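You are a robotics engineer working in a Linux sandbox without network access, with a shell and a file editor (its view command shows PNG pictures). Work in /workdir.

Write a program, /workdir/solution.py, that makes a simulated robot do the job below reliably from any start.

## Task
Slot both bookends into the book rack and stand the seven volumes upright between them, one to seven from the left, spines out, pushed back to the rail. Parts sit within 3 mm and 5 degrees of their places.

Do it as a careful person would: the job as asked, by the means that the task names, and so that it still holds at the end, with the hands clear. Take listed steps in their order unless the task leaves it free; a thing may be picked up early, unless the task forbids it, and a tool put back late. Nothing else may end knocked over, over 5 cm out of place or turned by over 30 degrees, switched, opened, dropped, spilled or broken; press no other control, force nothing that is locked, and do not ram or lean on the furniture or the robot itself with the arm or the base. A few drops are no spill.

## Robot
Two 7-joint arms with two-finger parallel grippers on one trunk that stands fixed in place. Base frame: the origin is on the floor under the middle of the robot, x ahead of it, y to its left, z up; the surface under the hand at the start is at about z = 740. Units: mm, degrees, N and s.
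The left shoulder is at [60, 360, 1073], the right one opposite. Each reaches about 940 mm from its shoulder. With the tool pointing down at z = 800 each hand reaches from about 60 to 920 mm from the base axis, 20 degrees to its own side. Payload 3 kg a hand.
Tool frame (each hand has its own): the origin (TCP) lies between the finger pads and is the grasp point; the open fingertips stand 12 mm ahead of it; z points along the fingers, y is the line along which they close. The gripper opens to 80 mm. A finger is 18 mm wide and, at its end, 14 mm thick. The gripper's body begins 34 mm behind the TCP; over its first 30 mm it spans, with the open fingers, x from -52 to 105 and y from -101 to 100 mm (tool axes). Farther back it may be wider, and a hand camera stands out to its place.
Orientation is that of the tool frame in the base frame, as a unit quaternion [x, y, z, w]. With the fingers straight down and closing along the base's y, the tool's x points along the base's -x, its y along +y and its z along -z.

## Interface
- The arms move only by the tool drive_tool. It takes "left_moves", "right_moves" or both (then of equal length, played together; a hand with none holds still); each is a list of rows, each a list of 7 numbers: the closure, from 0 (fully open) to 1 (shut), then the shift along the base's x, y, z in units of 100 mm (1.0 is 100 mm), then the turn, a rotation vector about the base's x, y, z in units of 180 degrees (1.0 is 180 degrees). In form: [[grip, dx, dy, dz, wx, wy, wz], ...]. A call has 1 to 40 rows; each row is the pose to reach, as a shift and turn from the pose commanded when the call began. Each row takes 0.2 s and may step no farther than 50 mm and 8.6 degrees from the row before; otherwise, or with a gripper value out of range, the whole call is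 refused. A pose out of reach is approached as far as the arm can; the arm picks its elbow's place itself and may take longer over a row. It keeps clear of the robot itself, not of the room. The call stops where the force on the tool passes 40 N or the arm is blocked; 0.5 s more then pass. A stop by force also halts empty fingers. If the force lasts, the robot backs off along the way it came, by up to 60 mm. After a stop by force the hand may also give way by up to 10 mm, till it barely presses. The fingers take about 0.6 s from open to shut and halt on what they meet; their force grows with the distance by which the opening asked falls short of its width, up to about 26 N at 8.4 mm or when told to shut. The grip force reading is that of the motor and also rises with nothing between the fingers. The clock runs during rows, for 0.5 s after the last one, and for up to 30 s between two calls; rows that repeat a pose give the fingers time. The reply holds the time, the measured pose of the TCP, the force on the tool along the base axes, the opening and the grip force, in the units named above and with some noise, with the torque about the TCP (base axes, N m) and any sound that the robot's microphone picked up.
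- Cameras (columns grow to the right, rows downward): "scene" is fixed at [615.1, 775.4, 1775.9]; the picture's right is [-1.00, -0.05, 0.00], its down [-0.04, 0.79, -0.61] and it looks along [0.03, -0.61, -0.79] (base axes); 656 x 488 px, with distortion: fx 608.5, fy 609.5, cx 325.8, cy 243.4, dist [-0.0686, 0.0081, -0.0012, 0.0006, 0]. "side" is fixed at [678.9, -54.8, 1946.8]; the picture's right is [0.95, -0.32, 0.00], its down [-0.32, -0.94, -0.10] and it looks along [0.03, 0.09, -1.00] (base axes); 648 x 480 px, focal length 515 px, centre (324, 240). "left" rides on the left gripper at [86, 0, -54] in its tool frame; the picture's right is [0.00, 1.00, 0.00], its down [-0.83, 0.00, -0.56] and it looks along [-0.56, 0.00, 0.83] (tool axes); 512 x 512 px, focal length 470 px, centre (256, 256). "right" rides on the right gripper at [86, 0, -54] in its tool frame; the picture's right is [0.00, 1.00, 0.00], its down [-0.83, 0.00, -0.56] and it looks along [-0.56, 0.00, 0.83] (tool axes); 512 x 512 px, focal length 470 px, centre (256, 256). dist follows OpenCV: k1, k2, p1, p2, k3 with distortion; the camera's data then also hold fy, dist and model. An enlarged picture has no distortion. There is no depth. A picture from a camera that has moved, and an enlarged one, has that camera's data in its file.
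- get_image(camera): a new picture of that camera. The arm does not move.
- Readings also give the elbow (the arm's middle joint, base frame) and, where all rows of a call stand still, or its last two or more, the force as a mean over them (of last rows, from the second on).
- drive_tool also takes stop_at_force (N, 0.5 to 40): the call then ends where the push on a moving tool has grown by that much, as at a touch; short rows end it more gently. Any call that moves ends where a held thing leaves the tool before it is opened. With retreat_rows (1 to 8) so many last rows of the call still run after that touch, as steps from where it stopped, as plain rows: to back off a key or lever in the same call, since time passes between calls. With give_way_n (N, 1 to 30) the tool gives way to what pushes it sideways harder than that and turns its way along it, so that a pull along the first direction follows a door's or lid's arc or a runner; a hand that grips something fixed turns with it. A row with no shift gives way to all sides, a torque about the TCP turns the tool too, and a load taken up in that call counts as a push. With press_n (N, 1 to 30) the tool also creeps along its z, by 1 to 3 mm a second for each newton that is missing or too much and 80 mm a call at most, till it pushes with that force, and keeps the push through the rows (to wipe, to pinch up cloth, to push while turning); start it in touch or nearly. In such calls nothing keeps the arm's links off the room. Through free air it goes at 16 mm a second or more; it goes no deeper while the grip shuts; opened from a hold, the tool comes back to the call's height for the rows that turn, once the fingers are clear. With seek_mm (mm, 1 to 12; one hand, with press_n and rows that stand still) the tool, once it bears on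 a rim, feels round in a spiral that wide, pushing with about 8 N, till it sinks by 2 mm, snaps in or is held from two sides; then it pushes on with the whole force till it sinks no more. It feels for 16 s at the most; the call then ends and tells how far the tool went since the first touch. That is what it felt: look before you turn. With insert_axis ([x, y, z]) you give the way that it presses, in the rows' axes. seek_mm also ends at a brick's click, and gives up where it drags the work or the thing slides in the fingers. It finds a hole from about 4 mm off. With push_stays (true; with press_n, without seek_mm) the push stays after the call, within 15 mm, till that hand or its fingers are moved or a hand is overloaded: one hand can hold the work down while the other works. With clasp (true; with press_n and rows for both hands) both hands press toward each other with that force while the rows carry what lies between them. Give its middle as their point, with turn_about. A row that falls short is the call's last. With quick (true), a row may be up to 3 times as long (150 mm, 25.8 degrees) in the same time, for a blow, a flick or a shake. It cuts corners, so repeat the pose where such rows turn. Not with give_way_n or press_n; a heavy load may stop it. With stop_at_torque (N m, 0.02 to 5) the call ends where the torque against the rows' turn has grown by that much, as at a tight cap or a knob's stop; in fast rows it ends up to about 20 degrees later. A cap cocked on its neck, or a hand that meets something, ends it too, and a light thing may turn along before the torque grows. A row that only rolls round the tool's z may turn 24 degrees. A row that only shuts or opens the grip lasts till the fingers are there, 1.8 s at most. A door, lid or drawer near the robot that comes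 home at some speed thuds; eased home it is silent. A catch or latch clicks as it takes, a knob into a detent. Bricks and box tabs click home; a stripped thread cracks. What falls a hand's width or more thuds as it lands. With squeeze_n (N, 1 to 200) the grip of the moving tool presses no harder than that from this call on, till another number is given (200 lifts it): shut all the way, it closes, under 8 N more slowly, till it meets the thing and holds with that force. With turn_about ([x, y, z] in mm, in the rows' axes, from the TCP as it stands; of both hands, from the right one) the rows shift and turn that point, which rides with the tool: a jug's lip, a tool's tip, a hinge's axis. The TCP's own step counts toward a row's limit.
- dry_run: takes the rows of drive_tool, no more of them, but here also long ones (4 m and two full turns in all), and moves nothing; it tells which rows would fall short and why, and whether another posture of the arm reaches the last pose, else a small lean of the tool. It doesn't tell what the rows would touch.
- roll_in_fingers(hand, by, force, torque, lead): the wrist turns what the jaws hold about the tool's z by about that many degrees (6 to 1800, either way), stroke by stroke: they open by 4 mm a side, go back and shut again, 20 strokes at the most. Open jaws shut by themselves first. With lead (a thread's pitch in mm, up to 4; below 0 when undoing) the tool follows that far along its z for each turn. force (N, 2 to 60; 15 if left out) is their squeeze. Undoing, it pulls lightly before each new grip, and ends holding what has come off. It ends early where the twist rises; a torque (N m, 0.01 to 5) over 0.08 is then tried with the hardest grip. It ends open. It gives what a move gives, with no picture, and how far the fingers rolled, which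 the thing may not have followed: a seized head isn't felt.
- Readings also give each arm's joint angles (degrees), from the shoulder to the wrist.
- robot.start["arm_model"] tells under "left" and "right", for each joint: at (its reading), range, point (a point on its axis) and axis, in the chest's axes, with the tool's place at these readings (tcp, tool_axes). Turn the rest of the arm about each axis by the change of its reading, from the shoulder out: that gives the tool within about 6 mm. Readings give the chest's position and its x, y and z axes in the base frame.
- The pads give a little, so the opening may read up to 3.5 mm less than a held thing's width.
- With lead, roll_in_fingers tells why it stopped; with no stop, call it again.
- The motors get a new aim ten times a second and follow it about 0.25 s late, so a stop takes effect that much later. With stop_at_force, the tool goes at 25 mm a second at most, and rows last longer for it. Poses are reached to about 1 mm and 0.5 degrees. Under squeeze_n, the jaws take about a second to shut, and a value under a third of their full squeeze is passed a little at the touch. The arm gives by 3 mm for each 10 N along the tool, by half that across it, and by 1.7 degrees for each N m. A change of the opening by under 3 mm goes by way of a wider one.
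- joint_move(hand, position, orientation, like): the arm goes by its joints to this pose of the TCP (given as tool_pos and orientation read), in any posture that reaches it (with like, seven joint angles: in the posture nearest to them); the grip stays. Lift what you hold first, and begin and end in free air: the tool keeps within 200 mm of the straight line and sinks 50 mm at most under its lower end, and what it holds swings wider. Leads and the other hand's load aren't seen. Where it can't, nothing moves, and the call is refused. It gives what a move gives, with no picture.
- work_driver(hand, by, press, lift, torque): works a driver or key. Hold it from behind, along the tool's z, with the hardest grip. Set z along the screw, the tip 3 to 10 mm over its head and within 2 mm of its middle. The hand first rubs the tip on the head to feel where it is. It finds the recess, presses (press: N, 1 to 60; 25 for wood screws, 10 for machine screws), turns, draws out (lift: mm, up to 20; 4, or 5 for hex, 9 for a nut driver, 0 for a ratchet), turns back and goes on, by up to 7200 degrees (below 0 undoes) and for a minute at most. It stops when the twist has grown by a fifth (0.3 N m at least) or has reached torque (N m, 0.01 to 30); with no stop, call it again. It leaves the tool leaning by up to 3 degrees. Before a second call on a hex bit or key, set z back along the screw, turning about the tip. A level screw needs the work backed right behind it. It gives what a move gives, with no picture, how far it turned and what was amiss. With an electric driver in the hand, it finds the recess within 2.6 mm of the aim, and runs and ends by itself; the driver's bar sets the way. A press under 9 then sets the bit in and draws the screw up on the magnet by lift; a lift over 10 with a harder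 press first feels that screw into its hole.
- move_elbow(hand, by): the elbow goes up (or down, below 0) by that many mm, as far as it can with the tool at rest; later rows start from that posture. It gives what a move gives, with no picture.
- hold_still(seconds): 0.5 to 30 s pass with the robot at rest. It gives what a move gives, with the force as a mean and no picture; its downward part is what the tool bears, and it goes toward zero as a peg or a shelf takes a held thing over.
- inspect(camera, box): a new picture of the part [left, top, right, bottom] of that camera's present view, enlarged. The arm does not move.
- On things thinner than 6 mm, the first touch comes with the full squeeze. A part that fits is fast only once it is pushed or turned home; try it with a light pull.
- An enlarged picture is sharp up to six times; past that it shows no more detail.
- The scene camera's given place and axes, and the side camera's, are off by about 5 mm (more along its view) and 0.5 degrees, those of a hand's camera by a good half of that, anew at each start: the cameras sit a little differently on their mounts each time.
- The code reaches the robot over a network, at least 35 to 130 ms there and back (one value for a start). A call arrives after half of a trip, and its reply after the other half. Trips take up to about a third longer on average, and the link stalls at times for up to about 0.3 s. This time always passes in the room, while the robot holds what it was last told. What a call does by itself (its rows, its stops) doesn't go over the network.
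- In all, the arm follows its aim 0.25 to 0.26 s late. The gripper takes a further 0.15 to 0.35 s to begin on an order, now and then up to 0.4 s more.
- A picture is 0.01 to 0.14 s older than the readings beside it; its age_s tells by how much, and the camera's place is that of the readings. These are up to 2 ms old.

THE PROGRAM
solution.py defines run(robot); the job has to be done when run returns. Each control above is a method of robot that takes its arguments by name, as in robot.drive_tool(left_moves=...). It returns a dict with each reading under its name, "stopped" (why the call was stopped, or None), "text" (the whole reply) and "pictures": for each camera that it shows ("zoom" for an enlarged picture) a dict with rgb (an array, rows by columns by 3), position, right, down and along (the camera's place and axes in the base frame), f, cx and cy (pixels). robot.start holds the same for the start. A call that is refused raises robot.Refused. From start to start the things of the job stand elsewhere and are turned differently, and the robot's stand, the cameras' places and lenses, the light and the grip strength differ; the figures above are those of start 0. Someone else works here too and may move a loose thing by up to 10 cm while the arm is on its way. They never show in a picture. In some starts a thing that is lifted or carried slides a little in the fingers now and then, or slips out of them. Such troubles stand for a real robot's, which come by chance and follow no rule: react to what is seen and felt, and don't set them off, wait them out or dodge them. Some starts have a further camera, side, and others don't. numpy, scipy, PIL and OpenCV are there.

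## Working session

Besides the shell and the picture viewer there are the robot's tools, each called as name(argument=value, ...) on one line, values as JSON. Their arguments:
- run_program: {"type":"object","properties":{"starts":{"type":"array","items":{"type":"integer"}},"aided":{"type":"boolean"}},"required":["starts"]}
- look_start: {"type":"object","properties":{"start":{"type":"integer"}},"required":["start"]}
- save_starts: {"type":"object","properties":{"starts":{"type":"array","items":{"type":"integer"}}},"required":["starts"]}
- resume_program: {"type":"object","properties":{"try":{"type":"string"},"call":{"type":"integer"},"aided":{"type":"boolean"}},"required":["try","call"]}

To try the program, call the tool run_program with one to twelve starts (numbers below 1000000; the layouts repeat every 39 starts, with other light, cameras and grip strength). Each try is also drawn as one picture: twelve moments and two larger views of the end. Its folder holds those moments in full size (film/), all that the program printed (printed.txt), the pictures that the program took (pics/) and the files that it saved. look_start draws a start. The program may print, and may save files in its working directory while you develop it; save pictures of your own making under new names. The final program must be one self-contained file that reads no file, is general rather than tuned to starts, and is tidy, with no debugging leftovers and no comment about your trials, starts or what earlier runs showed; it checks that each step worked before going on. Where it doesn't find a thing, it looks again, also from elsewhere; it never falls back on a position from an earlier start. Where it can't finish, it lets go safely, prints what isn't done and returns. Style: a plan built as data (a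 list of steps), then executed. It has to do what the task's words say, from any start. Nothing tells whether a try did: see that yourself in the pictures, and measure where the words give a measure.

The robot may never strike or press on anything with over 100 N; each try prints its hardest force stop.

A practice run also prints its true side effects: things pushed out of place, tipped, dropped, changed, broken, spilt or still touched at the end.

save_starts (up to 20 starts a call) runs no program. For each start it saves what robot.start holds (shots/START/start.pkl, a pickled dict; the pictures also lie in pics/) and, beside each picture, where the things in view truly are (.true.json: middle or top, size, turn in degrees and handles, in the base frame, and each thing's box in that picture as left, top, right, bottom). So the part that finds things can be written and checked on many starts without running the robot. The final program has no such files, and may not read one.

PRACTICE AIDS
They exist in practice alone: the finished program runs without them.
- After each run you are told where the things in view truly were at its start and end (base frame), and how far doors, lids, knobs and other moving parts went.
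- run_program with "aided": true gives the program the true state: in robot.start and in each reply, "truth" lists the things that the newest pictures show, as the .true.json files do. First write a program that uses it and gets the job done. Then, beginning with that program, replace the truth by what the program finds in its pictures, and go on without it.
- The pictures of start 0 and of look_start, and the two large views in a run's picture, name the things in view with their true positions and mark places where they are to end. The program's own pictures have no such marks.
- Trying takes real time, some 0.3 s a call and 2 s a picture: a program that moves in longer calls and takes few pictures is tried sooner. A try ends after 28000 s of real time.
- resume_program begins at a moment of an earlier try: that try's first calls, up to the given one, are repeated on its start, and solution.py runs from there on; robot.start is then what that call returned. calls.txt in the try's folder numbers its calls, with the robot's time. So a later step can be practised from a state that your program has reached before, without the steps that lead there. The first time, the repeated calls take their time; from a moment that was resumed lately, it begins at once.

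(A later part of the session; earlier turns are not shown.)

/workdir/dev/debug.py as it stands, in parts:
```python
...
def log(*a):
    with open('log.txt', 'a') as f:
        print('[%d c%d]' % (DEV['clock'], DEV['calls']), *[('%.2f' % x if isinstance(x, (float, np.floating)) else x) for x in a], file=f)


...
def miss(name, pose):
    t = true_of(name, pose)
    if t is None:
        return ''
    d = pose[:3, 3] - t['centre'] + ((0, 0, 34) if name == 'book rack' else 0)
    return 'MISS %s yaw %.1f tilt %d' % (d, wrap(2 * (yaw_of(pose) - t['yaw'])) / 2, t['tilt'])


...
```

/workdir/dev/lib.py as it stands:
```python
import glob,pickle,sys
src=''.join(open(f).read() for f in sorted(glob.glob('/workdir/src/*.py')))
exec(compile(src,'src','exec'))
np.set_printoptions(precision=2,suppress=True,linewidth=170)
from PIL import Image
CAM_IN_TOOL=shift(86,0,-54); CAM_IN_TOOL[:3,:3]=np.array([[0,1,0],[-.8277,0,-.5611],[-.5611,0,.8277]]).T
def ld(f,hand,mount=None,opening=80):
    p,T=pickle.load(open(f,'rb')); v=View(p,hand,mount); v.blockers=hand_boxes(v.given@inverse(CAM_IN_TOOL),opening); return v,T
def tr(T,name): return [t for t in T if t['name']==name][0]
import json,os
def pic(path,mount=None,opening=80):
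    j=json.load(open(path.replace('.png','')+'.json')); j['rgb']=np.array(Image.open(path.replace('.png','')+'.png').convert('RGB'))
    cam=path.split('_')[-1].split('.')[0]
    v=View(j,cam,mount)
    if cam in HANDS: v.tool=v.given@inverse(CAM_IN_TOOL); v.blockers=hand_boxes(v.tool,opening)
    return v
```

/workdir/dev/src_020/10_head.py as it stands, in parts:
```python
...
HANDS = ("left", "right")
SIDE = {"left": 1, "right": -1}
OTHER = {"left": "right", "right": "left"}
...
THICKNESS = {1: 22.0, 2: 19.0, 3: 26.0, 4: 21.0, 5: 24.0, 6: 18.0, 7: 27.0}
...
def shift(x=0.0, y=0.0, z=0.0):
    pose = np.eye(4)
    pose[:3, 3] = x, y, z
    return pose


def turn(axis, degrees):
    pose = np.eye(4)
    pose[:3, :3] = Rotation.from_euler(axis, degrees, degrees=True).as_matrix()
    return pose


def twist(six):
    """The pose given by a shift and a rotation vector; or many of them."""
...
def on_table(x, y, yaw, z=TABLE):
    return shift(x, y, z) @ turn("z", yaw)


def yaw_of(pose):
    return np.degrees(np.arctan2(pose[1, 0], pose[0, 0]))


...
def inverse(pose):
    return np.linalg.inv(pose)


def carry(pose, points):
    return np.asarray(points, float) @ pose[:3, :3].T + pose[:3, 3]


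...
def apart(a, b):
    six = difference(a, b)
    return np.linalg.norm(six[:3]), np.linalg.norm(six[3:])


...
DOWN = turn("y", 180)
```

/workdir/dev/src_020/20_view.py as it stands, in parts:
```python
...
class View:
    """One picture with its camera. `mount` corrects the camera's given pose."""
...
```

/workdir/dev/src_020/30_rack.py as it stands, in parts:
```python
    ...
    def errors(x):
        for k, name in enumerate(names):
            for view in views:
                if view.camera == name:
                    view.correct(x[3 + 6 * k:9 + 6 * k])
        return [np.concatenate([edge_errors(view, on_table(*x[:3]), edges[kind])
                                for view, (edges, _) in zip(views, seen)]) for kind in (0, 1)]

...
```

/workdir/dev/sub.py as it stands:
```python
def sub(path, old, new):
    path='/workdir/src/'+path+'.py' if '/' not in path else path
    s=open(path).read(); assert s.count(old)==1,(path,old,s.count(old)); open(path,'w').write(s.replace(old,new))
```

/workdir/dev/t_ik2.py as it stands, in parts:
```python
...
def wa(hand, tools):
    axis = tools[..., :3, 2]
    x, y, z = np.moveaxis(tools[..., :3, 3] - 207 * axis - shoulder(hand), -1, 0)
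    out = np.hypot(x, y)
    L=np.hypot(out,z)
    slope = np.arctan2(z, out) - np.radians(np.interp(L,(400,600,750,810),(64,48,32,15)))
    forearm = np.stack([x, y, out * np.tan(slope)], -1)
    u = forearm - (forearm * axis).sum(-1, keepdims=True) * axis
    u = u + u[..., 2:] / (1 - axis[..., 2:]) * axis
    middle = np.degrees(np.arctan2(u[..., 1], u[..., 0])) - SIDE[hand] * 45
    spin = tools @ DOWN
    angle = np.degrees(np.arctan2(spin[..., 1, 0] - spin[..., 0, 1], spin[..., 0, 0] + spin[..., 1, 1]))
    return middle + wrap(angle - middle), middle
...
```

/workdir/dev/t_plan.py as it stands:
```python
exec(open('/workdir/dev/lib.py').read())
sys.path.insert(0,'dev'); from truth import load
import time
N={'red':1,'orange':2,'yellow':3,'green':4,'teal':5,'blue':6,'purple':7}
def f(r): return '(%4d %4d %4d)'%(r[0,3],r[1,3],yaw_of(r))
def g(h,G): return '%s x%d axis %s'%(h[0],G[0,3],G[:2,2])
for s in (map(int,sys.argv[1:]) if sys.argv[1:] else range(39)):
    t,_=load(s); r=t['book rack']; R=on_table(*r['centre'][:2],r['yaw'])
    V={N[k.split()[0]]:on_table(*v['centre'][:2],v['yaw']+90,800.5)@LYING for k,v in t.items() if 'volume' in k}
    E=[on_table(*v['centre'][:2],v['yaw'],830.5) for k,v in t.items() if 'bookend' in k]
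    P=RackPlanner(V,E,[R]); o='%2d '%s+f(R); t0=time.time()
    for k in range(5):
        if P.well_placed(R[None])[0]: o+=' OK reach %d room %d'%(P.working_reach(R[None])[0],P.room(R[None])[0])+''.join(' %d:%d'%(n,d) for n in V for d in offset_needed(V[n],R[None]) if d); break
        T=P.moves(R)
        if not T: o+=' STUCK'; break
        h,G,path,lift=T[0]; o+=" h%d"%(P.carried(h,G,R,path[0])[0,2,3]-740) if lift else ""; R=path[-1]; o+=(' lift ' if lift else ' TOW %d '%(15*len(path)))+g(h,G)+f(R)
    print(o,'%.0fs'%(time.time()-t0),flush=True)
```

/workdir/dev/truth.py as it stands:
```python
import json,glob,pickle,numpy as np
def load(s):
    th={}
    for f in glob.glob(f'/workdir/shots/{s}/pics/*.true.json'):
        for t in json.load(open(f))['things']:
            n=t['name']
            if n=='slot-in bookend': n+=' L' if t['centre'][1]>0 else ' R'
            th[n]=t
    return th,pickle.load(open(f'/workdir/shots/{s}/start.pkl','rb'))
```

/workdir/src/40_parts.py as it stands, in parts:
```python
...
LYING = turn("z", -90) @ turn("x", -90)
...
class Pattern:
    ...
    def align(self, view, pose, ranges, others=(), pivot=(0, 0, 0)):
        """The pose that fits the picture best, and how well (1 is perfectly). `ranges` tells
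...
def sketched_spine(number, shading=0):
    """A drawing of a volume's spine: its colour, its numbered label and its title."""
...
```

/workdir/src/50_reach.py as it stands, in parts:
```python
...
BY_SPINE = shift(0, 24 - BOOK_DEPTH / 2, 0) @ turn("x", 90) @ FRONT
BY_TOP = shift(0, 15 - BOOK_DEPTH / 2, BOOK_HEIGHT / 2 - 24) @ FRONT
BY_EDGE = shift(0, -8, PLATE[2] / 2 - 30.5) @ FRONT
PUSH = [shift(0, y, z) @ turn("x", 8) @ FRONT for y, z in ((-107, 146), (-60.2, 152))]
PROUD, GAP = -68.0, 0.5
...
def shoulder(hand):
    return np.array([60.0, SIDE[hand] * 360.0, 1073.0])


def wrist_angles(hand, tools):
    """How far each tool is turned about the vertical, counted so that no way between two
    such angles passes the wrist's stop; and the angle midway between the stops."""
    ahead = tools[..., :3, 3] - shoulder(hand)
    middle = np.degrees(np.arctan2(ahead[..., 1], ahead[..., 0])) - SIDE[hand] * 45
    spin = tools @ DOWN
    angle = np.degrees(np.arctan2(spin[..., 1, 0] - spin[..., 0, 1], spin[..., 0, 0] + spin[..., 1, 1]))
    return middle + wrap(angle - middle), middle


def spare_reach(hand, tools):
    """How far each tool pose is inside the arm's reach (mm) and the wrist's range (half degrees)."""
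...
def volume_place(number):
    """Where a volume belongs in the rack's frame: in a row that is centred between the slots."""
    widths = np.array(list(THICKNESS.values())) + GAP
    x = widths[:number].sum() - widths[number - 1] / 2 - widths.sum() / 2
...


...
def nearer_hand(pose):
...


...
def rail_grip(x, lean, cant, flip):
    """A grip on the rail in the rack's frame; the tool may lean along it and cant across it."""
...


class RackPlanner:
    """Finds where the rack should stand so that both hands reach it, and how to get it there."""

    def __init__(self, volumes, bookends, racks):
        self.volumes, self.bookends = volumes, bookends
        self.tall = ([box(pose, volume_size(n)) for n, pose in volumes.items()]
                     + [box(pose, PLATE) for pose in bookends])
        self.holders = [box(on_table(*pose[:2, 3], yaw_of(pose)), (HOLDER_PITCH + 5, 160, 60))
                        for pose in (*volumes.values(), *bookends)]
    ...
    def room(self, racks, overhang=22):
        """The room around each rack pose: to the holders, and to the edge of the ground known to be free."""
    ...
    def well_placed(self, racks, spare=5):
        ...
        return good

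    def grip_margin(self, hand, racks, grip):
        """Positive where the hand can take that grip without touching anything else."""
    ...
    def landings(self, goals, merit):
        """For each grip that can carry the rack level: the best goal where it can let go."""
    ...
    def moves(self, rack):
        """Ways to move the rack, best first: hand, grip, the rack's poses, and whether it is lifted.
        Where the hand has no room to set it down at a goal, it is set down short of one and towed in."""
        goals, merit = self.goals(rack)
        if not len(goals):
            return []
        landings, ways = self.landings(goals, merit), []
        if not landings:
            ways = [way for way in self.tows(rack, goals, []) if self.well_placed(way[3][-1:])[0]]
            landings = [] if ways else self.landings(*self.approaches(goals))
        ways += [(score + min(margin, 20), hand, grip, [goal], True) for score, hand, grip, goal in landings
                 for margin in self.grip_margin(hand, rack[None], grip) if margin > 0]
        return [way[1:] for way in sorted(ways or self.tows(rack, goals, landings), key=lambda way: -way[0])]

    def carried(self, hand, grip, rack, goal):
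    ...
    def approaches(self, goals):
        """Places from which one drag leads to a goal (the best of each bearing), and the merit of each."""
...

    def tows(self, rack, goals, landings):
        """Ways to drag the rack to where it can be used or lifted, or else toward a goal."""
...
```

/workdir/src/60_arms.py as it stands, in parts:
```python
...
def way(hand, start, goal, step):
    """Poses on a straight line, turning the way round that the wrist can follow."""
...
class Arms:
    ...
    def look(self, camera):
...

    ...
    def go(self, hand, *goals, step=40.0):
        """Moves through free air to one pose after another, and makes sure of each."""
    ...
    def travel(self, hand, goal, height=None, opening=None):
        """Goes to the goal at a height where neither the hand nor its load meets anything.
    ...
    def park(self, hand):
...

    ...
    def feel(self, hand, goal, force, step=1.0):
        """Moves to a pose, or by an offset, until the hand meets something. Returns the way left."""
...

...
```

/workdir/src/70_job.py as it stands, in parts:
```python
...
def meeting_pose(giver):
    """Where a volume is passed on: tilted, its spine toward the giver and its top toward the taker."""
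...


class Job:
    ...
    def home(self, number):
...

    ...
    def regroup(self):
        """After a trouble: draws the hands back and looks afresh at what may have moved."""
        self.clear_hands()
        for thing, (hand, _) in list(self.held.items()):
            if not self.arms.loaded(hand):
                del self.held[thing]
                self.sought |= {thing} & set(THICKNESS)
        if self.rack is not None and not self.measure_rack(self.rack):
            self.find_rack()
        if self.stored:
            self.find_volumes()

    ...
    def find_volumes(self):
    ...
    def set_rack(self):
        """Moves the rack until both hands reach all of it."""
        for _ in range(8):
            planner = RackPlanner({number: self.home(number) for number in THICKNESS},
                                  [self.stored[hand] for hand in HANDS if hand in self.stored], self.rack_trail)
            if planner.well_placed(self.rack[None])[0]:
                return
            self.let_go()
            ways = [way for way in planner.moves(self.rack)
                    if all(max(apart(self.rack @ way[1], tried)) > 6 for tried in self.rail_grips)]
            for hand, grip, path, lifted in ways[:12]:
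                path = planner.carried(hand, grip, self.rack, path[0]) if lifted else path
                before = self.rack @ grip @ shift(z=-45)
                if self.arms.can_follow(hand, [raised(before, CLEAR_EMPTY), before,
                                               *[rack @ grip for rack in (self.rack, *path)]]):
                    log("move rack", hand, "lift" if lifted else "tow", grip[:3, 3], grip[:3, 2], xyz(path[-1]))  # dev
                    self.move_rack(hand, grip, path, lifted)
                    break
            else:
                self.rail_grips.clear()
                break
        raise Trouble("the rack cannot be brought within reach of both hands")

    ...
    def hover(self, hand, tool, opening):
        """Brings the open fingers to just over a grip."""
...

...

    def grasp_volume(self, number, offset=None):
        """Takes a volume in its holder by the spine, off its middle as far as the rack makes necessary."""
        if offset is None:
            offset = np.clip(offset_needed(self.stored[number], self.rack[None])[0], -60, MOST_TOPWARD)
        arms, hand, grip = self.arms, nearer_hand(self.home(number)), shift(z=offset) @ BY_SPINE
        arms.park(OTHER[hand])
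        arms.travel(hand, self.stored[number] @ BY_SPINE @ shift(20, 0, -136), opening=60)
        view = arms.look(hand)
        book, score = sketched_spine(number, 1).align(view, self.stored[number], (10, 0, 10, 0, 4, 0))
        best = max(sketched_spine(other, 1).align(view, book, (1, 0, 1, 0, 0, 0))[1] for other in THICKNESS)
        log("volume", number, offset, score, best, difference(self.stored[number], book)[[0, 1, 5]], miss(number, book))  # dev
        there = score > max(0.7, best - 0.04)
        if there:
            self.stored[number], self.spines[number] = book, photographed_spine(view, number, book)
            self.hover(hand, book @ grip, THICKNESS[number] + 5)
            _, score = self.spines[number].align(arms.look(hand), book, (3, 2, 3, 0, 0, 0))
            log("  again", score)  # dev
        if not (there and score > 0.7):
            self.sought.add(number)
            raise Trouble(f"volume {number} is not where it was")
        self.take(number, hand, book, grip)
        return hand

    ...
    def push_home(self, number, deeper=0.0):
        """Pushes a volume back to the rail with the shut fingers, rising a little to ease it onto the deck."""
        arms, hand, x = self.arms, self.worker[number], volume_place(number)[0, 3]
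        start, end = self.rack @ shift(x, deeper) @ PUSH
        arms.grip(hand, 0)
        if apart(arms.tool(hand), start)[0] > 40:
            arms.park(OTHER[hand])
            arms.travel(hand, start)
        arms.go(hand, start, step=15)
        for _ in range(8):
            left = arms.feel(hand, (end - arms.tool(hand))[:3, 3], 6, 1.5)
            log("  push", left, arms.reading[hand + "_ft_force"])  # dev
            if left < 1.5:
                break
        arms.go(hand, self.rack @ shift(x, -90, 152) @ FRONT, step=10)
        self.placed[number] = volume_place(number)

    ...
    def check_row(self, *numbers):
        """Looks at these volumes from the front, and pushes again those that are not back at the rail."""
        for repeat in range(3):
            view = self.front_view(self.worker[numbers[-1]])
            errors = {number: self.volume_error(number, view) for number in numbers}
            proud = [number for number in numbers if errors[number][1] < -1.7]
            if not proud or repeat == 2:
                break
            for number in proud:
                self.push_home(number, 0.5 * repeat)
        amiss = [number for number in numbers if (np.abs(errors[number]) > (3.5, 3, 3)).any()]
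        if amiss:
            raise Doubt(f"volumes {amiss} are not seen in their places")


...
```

```bash
cd /workdir; cat > /tmp/e.py <<'E'
import sys; sys.path.insert(0,'dev')
from sub import sub
sub('50_reach','''    ahead = tools[..., :3, 3] - shoulder(hand)
    middle = np.degrees(np.arctan2(ahead[..., 1], ahead[..., 0])) - SIDE[hand] * 45
''','''    axis = tools[..., :3, 2]
    x, y, z = np.moveaxis(tools[..., :3, 3] - 207 * axis - shoulder(hand), -1, 0)
    out = np.hypot(x, y)
    slope = np.arctan2(z, out) - np.radians(np.interp(np.hypot(out, z), (400, 600, 750, 810), (64, 48, 32, 15)))
    forearm = np.stack([x, y, out * np.tan(slope)], -1)
    ahead = forearm - (forearm * axis).sum(-1, keepdims=True) * axis
    ahead += ahead[..., 2:] / (1 - axis[..., 2:]) * axis
    middle = np.degrees(np.arctan2(ahead[..., 1], ahead[..., 0])) - SIDE[hand] * 45
''')
sub('50_reach','''        if not len(goals):
            return []
''','''        if not len(goals):
            return
''')
sub('50_reach','''        return [way[1:] for way in sorted(ways or self.tows(rack, goals, landings), key=lambda way: -way[0])]
''','''        yield from best_first(ways)
        yield from best_first(self.tows(rack, goals, landings))
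''')
sub('50_reach','''class RackPlanner:''','''def best_first(ways):
    return [way[1:] for way in sorted(ways, key=lambda way: -way[0])]


class RackPlanner:''')
sub('50_reach','((-107, 146), (-60.2, 152))]','((-107, 146), (-67, 153), (-59.8, 147))]')
sub('70_job','''            ways = [way for way in planner.moves(self.rack)
                    if all(max(apart(self.rack @ way[1], tried)) > 6 for tried in self.rail_grips)]
            for hand, grip, path, lifted in ways[:12]:
''','''            ways = (way for way in planner.moves(self.rack)
                    if all(max(apart(self.rack @ way[1], tried)) > 6 for tried in self.rail_grips))
            for hand, grip, path, lifted in itertools.islice(ways, 30):
''')
sub('70_job','''        """Pushes a volume back to the rail with the shut fingers, rising a little to ease it onto the deck."""
        arms, hand, x = self.arms, self.worker[number], volume_place(number)[0, 3]
        start, end = self.rack @ shift(x, deeper) @ PUSH
''','''        """Pushes a volume back to the rail with the shut fingers. They first rise a little, to ease it
        onto the deck, and then sink, so that it does not tip backward."""
        arms, hand, x = self.arms, self.worker[number], volume_place(number)[0, 3]
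        start, *goals = self.rack @ shift(x, deeper) @ PUSH
''')
sub('70_job','''        for _ in range(8):
            left = arms.feel(hand, (end - arms.tool(hand))[:3, 3], 6, 1.5)
            log("  push", left, arms.reading[hand + "_ft_force"])  # dev
            if left < 1.5:
                break
''','''        for goal, tries in zip(goals, (8, 2)):
            for _ in range(tries):
                left = arms.feel(hand, (goal - arms.tool(hand))[:3, 3], 6, 1.5)
                log("  push", left, arms.reading[hand + "_ft_force"])  # dev
                if left < 2:
                    break
''')
sub('70_job','''            proud = [number for number in numbers if errors[number][1] < -1.7]
''','''            limit = max(-1.6, np.median([error[1] for error in errors.values()]) - 1.3)
            proud = [number for number in numbers if errors[number][1] < limit]
''')
sub('70_job','''                del self.held[thing]
                self.sought |= {thing} & set(THICKNESS)
''','''                del self.held[thing]
                if thing in THICKNESS:
                    self.sought.add(thing)
                    self.reseat(thing)
''')
sub('70_job','''    def grasp_volume(self, number, offset=None):''','''    def look_at_spine(self, number):
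        """A close picture of a volume's place in its holder, from the hand that is to take it."""
        hand = nearer_hand(self.home(number))
        self.arms.park(OTHER[hand])
        self.arms.travel(hand, self.stored[number] @ BY_SPINE @ shift(20, 0, -136), opening=60)
        return hand, self.arms.look(hand)

    def reseat(self, number):
        """If a fallen volume leans out of its holder, draws its spine back over its place so that it drops in."""
        arms, place = self.arms, self.stored[number]
        for _ in range(3):
            hand, view = self.look_at_spine(number)
            book, score = sketched_spine(number, 1).align(view, place, (50, 0, 30, 0, 4, 0))
            aside, _, along = carry(inverse(place), book[:3, 3])
            log("reseat", number, score, aside, along, miss(number, book))  # dev
            if score < 0.7 or abs(aside) < 6:
                return
            tool = place @ shift(aside, -37, np.clip(along, -10, 10)) @ BY_SPINE
            self.hover(hand, tool, THICKNESS[number] + 20)
            arms.feel(hand, (0, 0, -48), 3, 2)
            arms.grip(hand, THICKNESS[number] + 8)
            arms.feel(hand, -(aside + 4 * np.sign(aside)) * place[:3, 0], 8, 2)
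            arms.go(hand, shift(z=40) @ arms.tool(hand), step=10)

    def grasp_volume(self, number, offset=None):''')
sub('70_job','''        arms, hand, grip = self.arms, nearer_hand(self.home(number)), shift(z=offset) @ BY_SPINE
        arms.park(OTHER[hand])
        arms.travel(hand, self.stored[number] @ BY_SPINE @ shift(20, 0, -136), opening=60)
        view = arms.look(hand)
''','''        grip = shift(z=offset) @ BY_SPINE
        hand, view = self.look_at_spine(number)
''')
sub('70_job','''self.spines[number].align(arms.look(hand), book, (3, 2, 3, 0, 0, 0))''','''self.spines[number].align(self.arms.look(hand), book, (3, 2, 3, 0, 0, 0))''')
sub('70_job','''        if self.stored:
            self.find_volumes()''','''        if self.stored and self.sought:
            self.find_volumes()''')
sub('dev/t_plan.py','''        T=P.moves(R)
''','''        T=list(itertools.islice(P.moves(R),1))
''')
E
python /tmp/e.py; cat > /tmp/w.py <<'E'
exec(open('/workdir/dev/lib.py').read())
for g in HANDS:
    m=meeting_pose(g); t=OTHER[g]; asl=m@shift(SIDE[g]*35)@BY_TOP@turn('z',SIDE[g]*-20)
    for n,h,p in (('giver',g,m@BY_SPINE),('giver-60',g,m@shift(z=-60)@BY_SPINE),('giver back',g,m@BY_SPINE@shift(z=-100)),('taker',t,m@BY_TOP),('aslant',t,asl@shift(z=-110)),('aslant',t,asl@shift(z=-75)),('t-50',t,m@BY_TOP@shift(z=-50)),('park',g,shift(400, SIDE[g] * 430, 1100) @ DOWN)):
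        print(g,n,np.round(wrist_angles(h,p)),int(spare_reach(h,p)))
E
python /tmp/w.py; (OMP_NUM_THREADS=1 python dev/t_plan.py $(seq 0 2 38) > /tmp/p0.txt 2>&1 &  OMP_NUM_THREADS=1 python dev/t_plan.py $(seq 1 2 38) > /tmp/p1.txt 2>&1; wait); sort -n /tmp/p0.txt /tmp/p1.txt | cut -c1-250
```

```text
left giver [-90. -30.] 214
left giver-60 [-90. -22.] 198
left giver back [-90. -33.] 212
left taker [-90.  36.] 82
left aslant [-70.  38.] 118
left aslant [-70.  37.] 119
left t-50 [-90.  37.] 79
left park [  0. -33.] 267
right giver [90. 30.] 214
right giver-60 [90. 22.] 198
right giver back [90. 33.] 212
right taker [ 90. -36.] 82
right aslant [ 70. -38.] 118
right aslant [ 70. -37.] 119
right t-50 [ 90. -37.] 79
right park [ 0. 33.] 267
Still running in the background as job /tmp/bash_jobs.1000/f2eb84c5ec84 (pid 6973).
```

```bash
sort -n /tmp/p0.txt /tmp/p1.txt | cut -c1-250
```

```text
 0 ( 796   62   36) h15 lift l x0 axis [0. 0.]( 670   85  -85) OK reach 49 room 24 11s
 1 ( 805   46  123) h15 lift l x0 axis [-0.  0.]( 620   55 -100) OK reach 84 room 33 13s
 2 ( 781  -63  118) h50 lift r x0 axis [-0.  0.]( 700  -30  -89) OK reach 51 room 24 12s
 3 ( 752  -52   79) h125 lift l x0 axis [-0.  0.]( 690   10 -100) OK reach 60 room 23 12s
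 4 ( 805   61 -174) h125 lift r x0 axis [-0.39  0.  ]( 720    5  -89) OK reach 53 room 55 11s
 5 ( 839   56   19) TOW 135 l x-100 axis [0.26 0.  ]( 714   38   34) h50 lift l x0 axis [0.21 0.  ]( 700   30  -85) OK reach 60 room 26 7:50 3:-68 23s
 6 ( 825   20   -1) TOW 150 l x-100 axis [0.   0.37]( 688   49   14) TOW 15 l x-100 axis [0. 0.]( 681   57   11) TOW 15 l x-100 axis [0. 0.]( 690   60    8) TOW 15 l x-100 axis [0. 0.]( 679   58   11) TOW 15 l x-55 axis [0. 0.]( 677   48   14) 374s
 7 ( 757    9  -92) OK reach 19 room 27 7:-19 0s
 8 ( 760   68  150) h50 lift l x0 axis [-0.39  0.  ]( 660   70  -89) OK reach 59 room 24 11s
 9 ( 616   15  135) h15 lift l x0 axis [0. 0.]( 620   15  -89) OK reach 122 room 46 22s
10 ( 716  -90 -123) h15 lift r x0 axis [-0.  0.]( 690  -65 -100) OK reach 50 room 44 18s
11 ( 813  -41  152) h125 lift r x0 axis [-0.  0.]( 720  -65  -89) OK reach 15 room 19 11s
12 ( 841   40 -115) TOW 195 r x100 axis [0.   0.37]( 735   13 -161) h15 lift r x0 axis [-0.  0.]( 670   35  -89) OK reach 74 room 46 35s
13 ( 751   82  -43) h15 lift l x0 axis [0. 0.]( 710   45  -80) OK reach 50 room 36 21s
14 ( 871 -127  -91) TOW 75 r x100 axis [-0.26  0.51]( 833 -125 -110) TOW 75 r x55 axis [-0.5   0.18]( 780 -104 -126) h15 lift r x0 axis [-0.21  0.  ]( 709 -143 -150) TOW 60 r x-100 axis [-0.26  0.  ]( 659 -155 -159) OK reach 6 room 6 7:-23 3:-89 119s
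15 ( 657  -51 -177) h15 lift l x0 axis [0. 0.]( 660  -50  -89) OK reach 68 room 28 19s
16 ( 833   83 -108) TOW 150 l x-55 axis [0.   0.53]( 699   59  -87) OK reach 41 room 16 3:-53 16s
17 ( 435  -12   -3) h15 lift l x0 axis [0. 0.]( 440  -20  -85) OK reach 91 room 35 15s
18 ( 776  -69  146) h50 lift r x0 axis [-0.  0.]( 650  -70  -89) OK reach 63 room 25 3:4 10s
19 ( 856  -11   53) TOW 210 r x-100 axis [0. 0.]( 666   10   27) h15 lift l x0 axis [0.21 0.  ]( 670  -10  -89) OK reach 85 room 47 33s
20 ( 808  -58  -84) TOW 120 r x55 axis [-0.    0.37]( 716  -55 -109) OK reach 38 room 12 7:-81 3:45 23s
21 ( 799  -79  163) h50 lift r x0 axis [-0.  0.]( 590  -40  -89) OK reach 124 room 26 19s
22 ( 829   -6  100) h50 lift r x0 axis [0.21 0.  ]( 680  -25  -89) OK reach 69 room 30 12s
23 ( 814   38  -96) TOW 120 l x-55 axis [0.5  0.32]( 722   35  -70) OK reach 41 room 24 7:-59 15s
24 ( 805  -54 -124) TOW 150 r x0 axis [-0.26  0.2 ]( 688  -84 -154) OK reach 24 room 0 3:4 20s
25 ( 717   88 -168) h15 lift l x0 axis [0. 0.]( 690   70  -80) OK reach 50 room 28 17s
26 ( 697  -42  -91) OK reach 48 room 18 0s
27 ( 820    7 -173) h125 lift r x0 axis [-0.39  0.  ]( 700  -15 -105) OK reach 60 room 21 7:-4 3:-28 11s
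28 ( 673  -46  -96) OK reach 69 room 32 0s
29 ( 820  -20  117) h15 lift r x0 axis [-0.  0.]( 700  -25  -89) OK reach 54 room 52 20s
30 ( 712  -32   -5) TOW 105 l x100 axis [0.26 0.  ]( 654  -71  -29) h125 lift r x0 axis [-0.21  0.  ]( 590  -55  -89) OK reach 114 room 20 7:-69 3:56 39s
31 ( 659  -98  -22) TOW 150 l x-100 axis [0.26 0.  ]( 586   12  -43) OK reach 40 room 8 65s
32 ( 663  -57  -89) OK reach 62 room 32 3:-20 0s
33 ( 704   44  160) TOW 45 l x100 axis [0. 0.]( 661   43  156) h125 lift l x0 axis [-0.39  0.  ]( 610   50  -89) OK reach 107 room 10 47s
34 ( 834   25  -80) TOW 135 l x-55 axis [0.5  0.32]( 743   30  -47) h15 lift l x0 axis [0.21 0.  ]( 720   15  -85) OK reach 53 room 48 24s
35 ( 864   21   71) TOW 210 r x-100 axis [0. 0.]( 709   51   31) h15 lift l x0 axis [0. 0.]( 700   35  -85) OK reach 57 room 25 40s
36 ( 756  -26 -163) h15 lift r x0 axis [-0.  0.]( 710  -30 -100) OK reach 56 room 55 17s
37 ( 724  -51   87) h50 lift r x0 axis [0. 0.]( 670  -45  -80) OK reach 51 room 26 12s
38 ( 860  -77 -177) h15 lift r x0 axis [-0.39  0.  ]( 690  -65 -100) OK reach 50 room 48 13s
```

```bash
cd /workdir; grep -A2 "move rack" runs/020_start84/log.txt | cut -c1-150; for s in 021_start131 020_start108 020_start98 019_start111 020_start102 018_start109 018_start113 020_start83 019_start83; do echo $s; grep -h "move rack" runs/$s/log.txt 2>/dev/null| cut -c1-150; done; python - <<'E'
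import sys; sys.path.insert(0,'/workdir/dev')
from truth import load
t,_=load(6)
for k,v in t.items():
    if 'volume' in k or 'holder' in k or 'bookend' in k or 'rack' in k: print(k,v['centre'],v['yaw'])
E
```

```text
[83 c47] move rack left tow [-100.    59.1   61. ] [ 0.   0.4 -0.9] [688.9  49.4 740.   14.5]
[126 c52]   rail True 20.90 [-1.6, 1.0, 0.3] [ 0.6  0.  -0. ]
[131 c53] STOP stopped in row 21 (left hand): the held thing left the tool; the commanded pose is now the measured one
--
[174 c81] move rack left tow [-100.   61.   55.] [ 0.5  0.  -0.9] [668.4  52.9 740.    6.2]
[219 c86]   rail True 14.60 [0.1, 0.3, 0.0] [-0.1 -0.1 -0.2]
[222 c87]   down True [672.1  56.2 742.2   6.9] 14.60 [7.9, -0.1, -0.2] [-0.08, -0.23, 0.44]
--
[259 c112] move rack left tow [-100.   61.   52.] [ 0.  0. -1.] [661.1  57.9 740.    8.9]
[302 c117]   rail True 14.40 [0.2, -1.5, -0.2] [-0. -0. -0.]
[303 c118]   down True [664.4  60.1 740.8   9.3] 14.40 [6.4, -0.4, 0.2] [0.11, -0.1, 0.21]
--
[346 c149] move rack left tow [-55.  61.  55.] [ 0.3  0.  -1. ] [624.   41.2 740.   12.9]
[389 c154]   rail True 14.50 [0.4, 0.1, 0.0] [-0.  -0.   0.1]
[391 c155]   down True [629.9  45.6 740.8  14.2] 14.50 [6.5, 6.1, 1.1] [-0.07, 0.1, 0.24]
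--
[432 c184] move rack left lift [ 0. 61. 55.] [ 0.2  0.  -1. ] [560.  60. 865. -80.]
[455 c190]   rail True 14.50 [-0.3, 0.3, -12.6] [-0.6  0.   0.2]
[481 c194]   down True [558.2  60.3 741.8 -80.4] 14.40 [2.2, -1.4, -5.5] [0.32, -0.39, 0.09]
021_start131
[77 c34] move rack right tow [100.   58.4  61. ] [-0.3  0.5 -0.8] [ 825.2 -126.7  740.  -113.7]
[171 c66] move rack right tow [100.  60.  61.] [ 0.3  0.2 -0.9] [ 770.7 -110.8  740.  -143.9]
[258 c96] move rack right lift [ 0. 61. 52.] [-0.  0. -1.] [ 709.6 -144.   755.  -150.6]
[350 c129] move rack right tow [-100.   61.   52.] [-0.  0. -1.] [ 659.3 -155.1  740.  -159.7]
[421 c157] move rack left tow [55.  59.1 61. ] [-0.   0.4 -0.9] [ 624.2 -143.2  740.  -175.1]
[485 c184] move rack left tow [100.  61.  55.] [-0.3  0.  -1. ] [ 642.6 -137.4  740.  -173.8]
020_start108
[68 c32] move rack right tow [100.  60.  61.] [ 0.3  0.2 -0.9] [669.5 -80.6 740.  -23.9]
[148 c59] move rack right lift [ 0. 61. 55.] [-0.2  0.  -1. ] [690. -60. 865. -95.]
020_start98
[79 c41] move rack right tow [55.  59.1 61. ] [-0.   0.4 -0.9] [ 715.7  -55.5  740.  -109. ]
019_start111
[74 c40] move rack left tow [100.  61.  52.] [-0.  0. -1.] [661.4  44.4 740.  155.6]
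[151 c69] move rack right lift [ 0. 61. 55.] [-0.4  0.  -0.9] [610.  70. 865. -65.]
020_start102
[85 c44] move rack right tow [ 0. 60. 61.] [-0.3  0.2 -0.9] [ 687.3  -83.   740.  -155.2]
018_start109
[94 c46] move rack left tow [-100.   61.   52.] [ 0.  0. -1.] [609.6 -23.2 740.  -24. ]
018_start113
[90 c41] move rack right tow [-100.   61.   52.] [ 0.  0. -1.] [695.5  26.9 740.   36. ]
[163 c74] move rack left lift [ 0. 61. 52.] [ 0.  0. -1.] [700.  25. 755. -90.]
020_start83
019_start83
[76 c44] move rack left tow [-100.   61.   55.] [ 0.3  0.  -1. ] [714.4  38.8 740.   34.5]
[144 c73] move rack left lift [ 0. 61. 55.] [ 0.2  0.  -1. ] [630.  30. 790. -90.]
[256 c137] move rack left lift [ 0. 61. 52.] [ 0.  0. -1.] [ 610.   35.  790. -100.]
book rack [825.0, 20.0, 774.0] -1.0
slot-in bookend L [686.0, 316.0, 830.0] -79.0
teal volume [695.0, 266.0, 800.0] -79.0
orange volume [705.0, 218.0, 800.0] -79.0
purple volume [714.0, 170.0, 800.0] -79.0
yellow volume [678.0, -109.0, 800.0] -100.0
blue volume [670.0, -157.0, 800.0] -100.0
red volume [662.0, -206.0, 800.0] -100.0
green volume [654.0, -254.0, 800.0] -100.0
slot-in bookend R [646.0, -304.0, 830.0] -100.0
small book holder [700.0, 242.0, 755.0] -79.0
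long book holder [662.0, -206.0, 755.0] -100.0
```

```bash
cd /workdir; cat > /tmp/e.py <<'E'
import sys; sys.path.insert(0,'dev')
from sub import sub
sub('50_reach','''    def tows(self, rack, goals, landings):
        """Ways to drag the rack to where it can be used or lifted, or else toward a goal."""
        ways, ends = [], np.array([(-80, 0, 0, 1), (80, 0, 0, 1)]).T
        nearest''','''    def lift_margin(self, racks, landings):
        margins = [self.grip_margin(hand, racks, grip) for _, hand, grip, _ in landings]
        return np.max(margins + [np.zeros(len(racks))], 0)

    def tows(self, rack, goals, landings):
        """Ways to drag the rack to where it can be used or lifted, or else toward such a place."""
        ways, ends = [], np.array([(-80, 0, 0, 1), (80, 0, 0, 1)]).T
        near = twist([(*(rack[:3, 3] + (x, y, 0)), 0, 0, yaw_of(rack) + yaw) for x in range(-300, 101, 15)
                      for y in range(-120, 121, 6) for yaw in range(-40, 41, 8)])
        near = near[self.room(near, 30) > 3]
        goals = np.concatenate([goals, near[self.lift_margin(near, landings) > 12]])
        nearest''')
sub('50_reach','''            lift = np.max([self.grip_margin(hand, racks, grip) for _, hand, grip, _ in landings]
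                          + [np.zeros(len(racks))], 0)
''','''            lift = self.lift_margin(racks, landings)
''')
E
python /tmp/e.py; cat > /tmp/l6.py <<'E'
exec(open('/workdir/dev/lib.py').read())
sys.path.insert(0,'dev'); from truth import load
import time
N={'red':1,'orange':2,'yellow':3,'green':4,'teal':5,'blue':6,'purple':7}
t,_=load(6); r=t['book rack']; R=on_table(*r['centre'][:2],r['yaw'])
V={N[k.split()[0]]:on_table(*v['centre'][:2],v['yaw']+90,800.5)@LYING for k,v in t.items() if 'volume' in k}
E=[on_table(*v['centre'][:2],v['yaw'],830.5) for k,v in t.items() if 'bookend' in k]
P=RackPlanner(V,E,[R]); G,m=P.goals(R); print(len(G),[ (g[:2,3],round(yaw_of(g))) for g in G[:3]])
L=P.landings(G,m)
for s,h,g,goal in L: print(round(s),h,g[:3,2],g[:3,0],goal[:2,3],round(yaw_of(goal)))
near=twist([(x,y,740,0,0,a) for x in range(500,950,15) for y in range(-100,150,6) for a in range(-60,61,8)])
near=near[P.room(near,30)>3]; mm=P.lift_margin(near,L); print(len(near),(mm>5).sum(),(mm>12).sum())
for a in range(-60,61,8):
    k=(np.abs(np.array([yaw_of(n) for n in near])-a)<1)&(mm>5)
    if k.any(): print(a,near[k,:2,3].min(0),near[k,:2,3].max(0),mm[k].max().round(),k.sum())
print(np.round(P.known_free)[-1], min(x for x,_ in P.known_free))
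E
python /tmp/l6.py
```

```text
5 [(array([660.,  35.]), -30), (array([660.,  35.]), -25), (array([660.,  40.]), -25)]
1197 0 0
[548. -46.] 547.5268789620162
```

```bash
cd /workdir; cat dev/truth.py; cat > /tmp/edge.py <<'E'
exec(open('/workdir/dev/lib.py').read())
sys.path.insert(0,'dev'); from truth import load
ims=[]
for s in range(39):
    S=pickle.load(open(f'shots/{s}/start.pkl','rb')); v=View(S['pictures']['scene'],'scene')
    xs,ys=np.arange(150,950,2.),np.arange(-600,600,2.)
    plan,shown=v.plan(xs,ys,740); g=plan.mean(2)
    d=(g[:-6]-g[6:]); prof=np.percentile(d,50,axis=1); e=xs[prof.argmax()+3]
    t,_=load(s); T=[v_ for k,v_ in t.items() if 'volume' in k or 'bookend' in k]
    cs=[carry(on_table(*b['centre'][:2],b['yaw']),(x*27,y*80,0))[0] for b in T for x in(1,-1) for y in (1,-1)]
    r=t['book rack']; rc=min(carry(on_table(*r['centre'][:2],r['yaw']),(x*115,y*68,0))[0] for x in(1,-1) for y in (1,-1))
    print(s,'edge',e,'(%d)'%prof.max(),'holder front %d'%(min(cs)-e),'rack front %d'%(rc-e),end=' | ' if s%2==0 else '\n')
    if s in (6,14,17,33): ims.append(plan[::-1,::-1].astype(np.uint8))
Image.fromarray(np.vstack([np.hstack(ims[:2]),np.hstack(ims[2:])])).save('pics/a.png')
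E
python /tmp/edge.py
```

```text
import json,glob,pickle,numpy as np
def load(s):
    th={}
    for f in glob.glob(f'/workdir/shots/{s}/pics/*.true.json'):
        for t in json.load(open(f))['things']:
            n=t['name']
            if n=='slot-in bookend': n+=' L' if t['centre'][1]>0 else ' R'
            th[n]=t
    return th,pickle.load(open(f'/workdir/shots/{s}/start.pkl','rb'))
0 edge 524.0 (17) holder front 27 rack front 138 | 1 edge 174.0 (25) holder front 353 rack front 511
2 edge 178.0 (36) holder front 265 rack front 488 | 3 edge 408.0 (24) holder front 31 rack front 255
4 edge 510.0 (12) holder front 73 rack front 173 | 5 edge 564.0 (6) holder front 51 rack front 143
6 edge 182.0 (31) holder front 380 rack front 526 | 7 edge 156.0 (29) holder front 352 rack front 529
8 edge 566.0 (21) holder front 43 rack front 60 | 9 edge 354.0 (35) holder front 65 rack front 132
10 edge 444.0 (2) holder front 0 rack front 152 | 11 edge 616.0 (17) holder front 69 rack front 63
12 edge 166.0 (30) holder front 397 rack front 564 | 13 edge 414.0 (30) holder front 67 rack front 206
14 edge 156.0 (17) holder front 407 rack front 645 | 15 edge 156.0 (19) holder front 282 rack front 382
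16 edge 158.0 (31) holder front 435 rack front 574 | 17 edge 224.0 (23) holder front 15 rack front 92
18 edge 172.0 (24) holder front 431 rack front 470 | 19 edge 518.0 (28) holder front 44 rack front 214
20 edge 172.0 (20) holder front 374 rack front 556 | 21 edge 168.0 (24) holder front 374 rack front 501
22 edge 582.0 (8) holder front 46 rack front 160 | 23 edge 162.0 (33) holder front 475 rack front 572
24 edge 166.0 (32) holder front 427 rack front 518 | 25 edge 156.0 (42) holder front 292 rack front 434
26 edge 156.0 (25) holder front 367 rack front 471 | 27 edge 480.0 (4) holder front 119 rack front 217
28 edge 160.0 (37) holder front 229 rack front 433 | 29 edge 546.0 (10) holder front 44 rack front 161
30 edge 164.0 (33) holder front 383 rack front 427 | 31 edge 412.0 (20) holder front 68 rack front 114
32 edge 166.0 (16) holder front 325 rack front 429 | 33 edge 162.0 (24) holder front 463 rack front 410
34 edge 182.0 (27) holder front 458 rack front 565 | 35 edge 170.0 (35) holder front 379 rack front 592
36 edge 180.0 (22) holder front 259 rack front 446 | 37 edge 504.0 (34) holder front 99 rack front 146
38 edge 156.0 (20) holder front 445 rack front 585 | 
```

View /workdir/pics/a.png

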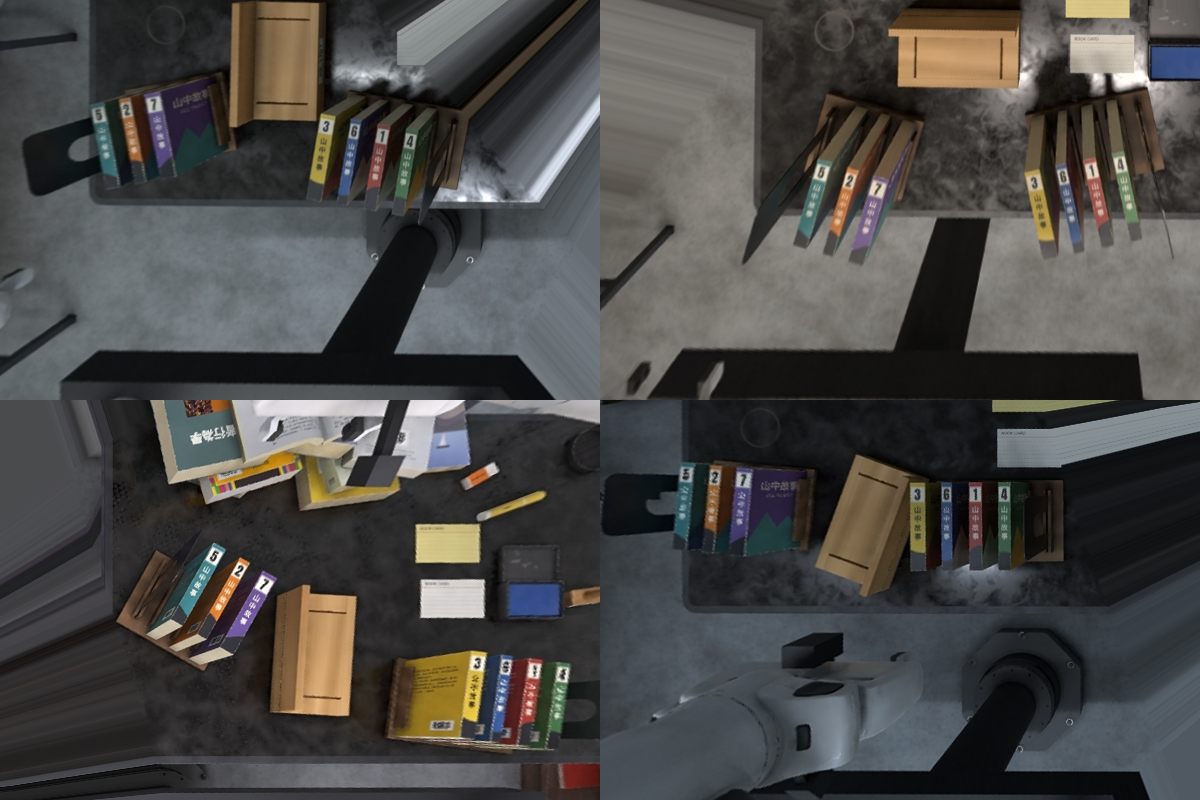

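```bash
cd /workdir; cat > /tmp/e.py <<'E'
import sys; sys.path.insert(0,'dev')
from sub import sub
sub('50_reach','''        front = min(x for x, _ in corners) - 15
        self.known_free = corners + [(front, y) for _, y in corners]
''','''        self.foremost = min(x for x, _ in corners[:4 * len(self.holders) + 4]) + 30
        self.known_free = corners + [(self.foremost - 120, y) for _, y in corners]
''')
sub('50_reach','''        """The room around each rack pose: to the holders, and to the edge of the ground known to be free."""
''','''        """The room around each rack pose: to the holders, and to the edge of the ground known to be free.
        The table may end just ahead of where the things stood, so the rack's middle keeps well behind that."""
''')
sub('50_reach','''        inside = overhang - (hull[:, :2] @ corners + hull[:, 2:]).max((1, 2))
''','''        inside = np.minimum(overhang - (hull[:, :2] @ corners + hull[:, 2:]).max((1, 2)), racks[:, 0, 3] - self.foremost)
''')
E
python /tmp/e.py; python /tmp/l6.py; (OMP_NUM_THREADS=1 python dev/t_plan.py 6 33 30 > /tmp/p0.txt 2>&1 &  OMP_NUM_THREADS=1 python dev/t_plan.py 14 31 24 > /tmp/p1.txt 2>&1; wait); sort -n /tmp/p0.txt /tmp/p1.txt | cut -c1-250
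```

```text
116 [(array([600.,  65.]), -45), (array([600.,  60.]), -40), (array([600.,  65.]), -50)]
1364 0 0
[473. -46.] 472.5268789620162
Still running in the background as job /tmp/bash_jobs.1000/822d04cc91d7 (pid 7159).
```

```bash
sort -n /tmp/p0.txt /tmp/p1.txt | cut -c1-290
```

```text
 6 ( 825   20   -1) TOW 150 l x-100 axis [0.   0.37]( 688   49   14) TOW 15 l x-100 axis [0. 0.]( 681   57   11) TOW 15 l x-100 axis [0. 0.]( 690   60    8) TOW 15 l x-100 axis [0. 0.]( 679   58   11) TOW 15 l x-55 axis [0. 0.]( 677   48   14) 483s
14 ( 871 -127  -91) TOW 90 r x100 axis [-0.26  0.51]( 818  -82 -108) TOW 60 r x100 axis [-0.26  0.  ]( 791  -90 -123) h15 lift r x0 axis [-0.21  0.  ]( 709 -143 -150) TOW 60 r x-100 axis [-0.26  0.  ]( 659 -155 -159) OK reach 6 room 6 7:-23 3:-89 202s
24 ( 805  -54 -124) TOW 165 r x0 axis [-0.26  0.2 ]( 659  -35 -149) OK reach 28 room 29 7:-22 24s
30 ( 712  -32   -5) TOW 30 l x55 axis [0.26 0.  ]( 728  -43  -12) h50 lift r x0 axis [-0.  0.]( 690  -60  -95) OK reach 47 room 10 3:-26 43s
31 ( 659  -98  -22) TOW 120 r x100 axis [0. 0.]( 566 -103  -45) OK reach 31 room 23 3:-7 63s
33 ( 704   44  160) TOW 45 l x100 axis [0. 0.]( 671   55  151) h125 lift l x0 axis [-0.21  0.  ]( 610   75  -59) OK reach 85 room 17 49s
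```

```bash
cd /workdir; cat >> /tmp/l6.py <<'E'
t0=time.time(); A,am=P.approaches(G); print('appr',len(A),time.time()-t0)
L=P.landings(A,am)
for s,h,g,goal in L: print(round(s),h,g[:3,2],g[:3,0],goal[:2,3],round(yaw_of(goal)))
Y=np.array([yaw_of(n) for n in near]); mm=P.lift_margin(near,L); print((mm>5).sum(),(mm>12).sum())
wp=P.well_placed(near)
L2=[(0,h,rail_grip(0,l,0,f),0) for h,l,f in itertools.product(HANDS,(0,12,-12,23,-23),(0,180))]; m2=P.lift_margin(near,L2)
import matplotlib; matplotlib.use('Agg'); import matplotlib.pyplot as plt
fig,ax=plt.subplots(3,4,figsize=(16,8))
for a,x in zip(range(-60,30,8),ax.ravel()):
    k=np.abs(Y-a)<1
    for kk,c,ms in ((k,'0.7',3),(k&(m2>5),'b',5),(k&(mm>5),'r',3),(k&wp,'g',3)): x.plot(near[kk,0,3],near[kk,1,3],'o',color=c,ms=ms)
    x.set_title(str(a)); x.set_xlim(560,900); x.set_ylim(-60,140)
plt.tight_layout(); plt.savefig('pics/a.png',dpi=80)
E
python /tmp/l6.py
```

```text
116 [(array([600.,  65.]), -45), (array([600.,  60.]), -40), (array([600.,  65.]), -50)]
1364 0 0
[473. -46.] 472.5268789620162
appr 211 60.00250744819641
0 0Traceback (most recent call last):
  File "/tmp/l6.py", line 23, in <module>
    import matplotlib; matplotlib.use('Agg'); import matplotlib.pyplot as plt
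    ^^^^^^^^^^^^^^^^^
ModuleNotFoundError: No module named 'matplotlib'
```

```bash
cd /workdir; python - <<'E'
s=open('/tmp/l6.py').read()
s=s[:s.index('t0=time.time(); A')]+'''
Y=np.array([yaw_of(n) for n in near]); wp=P.well_placed(near)
L2=[(0,h,rail_grip(0,l,0,f),0) for h,l,f in itertools.product(HANDS,(0,12,-12,23,-23),(0,180))]; m2=P.lift_margin(near,L2)
ims=[]
for a in range(-60,30,8):
    im=np.full((220,380,3),255,np.uint8); k=np.abs(Y-a)<1
    for kk,c,ms in ((k,(180,180,180),2),(k&(m2>5),(0,0,255),4),(k&wp,(0,200,0),2)):
        for x,y in near[kk,:2,3]: cv2.circle(im,(int(x-560),int(150-y)),ms,c,-1)
    for x in (600,700,800,900): cv2.putText(im,str(x),(x-575,215),0,.4,(0,0,0))
    for y in (0,50,100): cv2.putText(im,str(y),(0,154-y),0,.4,(0,0,0))
    cv2.putText(im,'yaw %d'%a,(150,15),0,.6,(255,0,0)); ims.append(cv2.copyMakeBorder(im,1,1,1,1,0))
Image.fromarray(np.vstack([np.hstack(ims[i:i+4]) for i in (0,4,8)])).save('pics/a.png')
'''
open('/tmp/l6.py','w').write(s)
E
python /tmp/l6.py
```

```text
116 [(array([600.,  65.]), -45), (array([600.,  60.]), -40), (array([600.,  65.]), -50)]
1364 0 0
[473. -46.] 472.5268789620162
```

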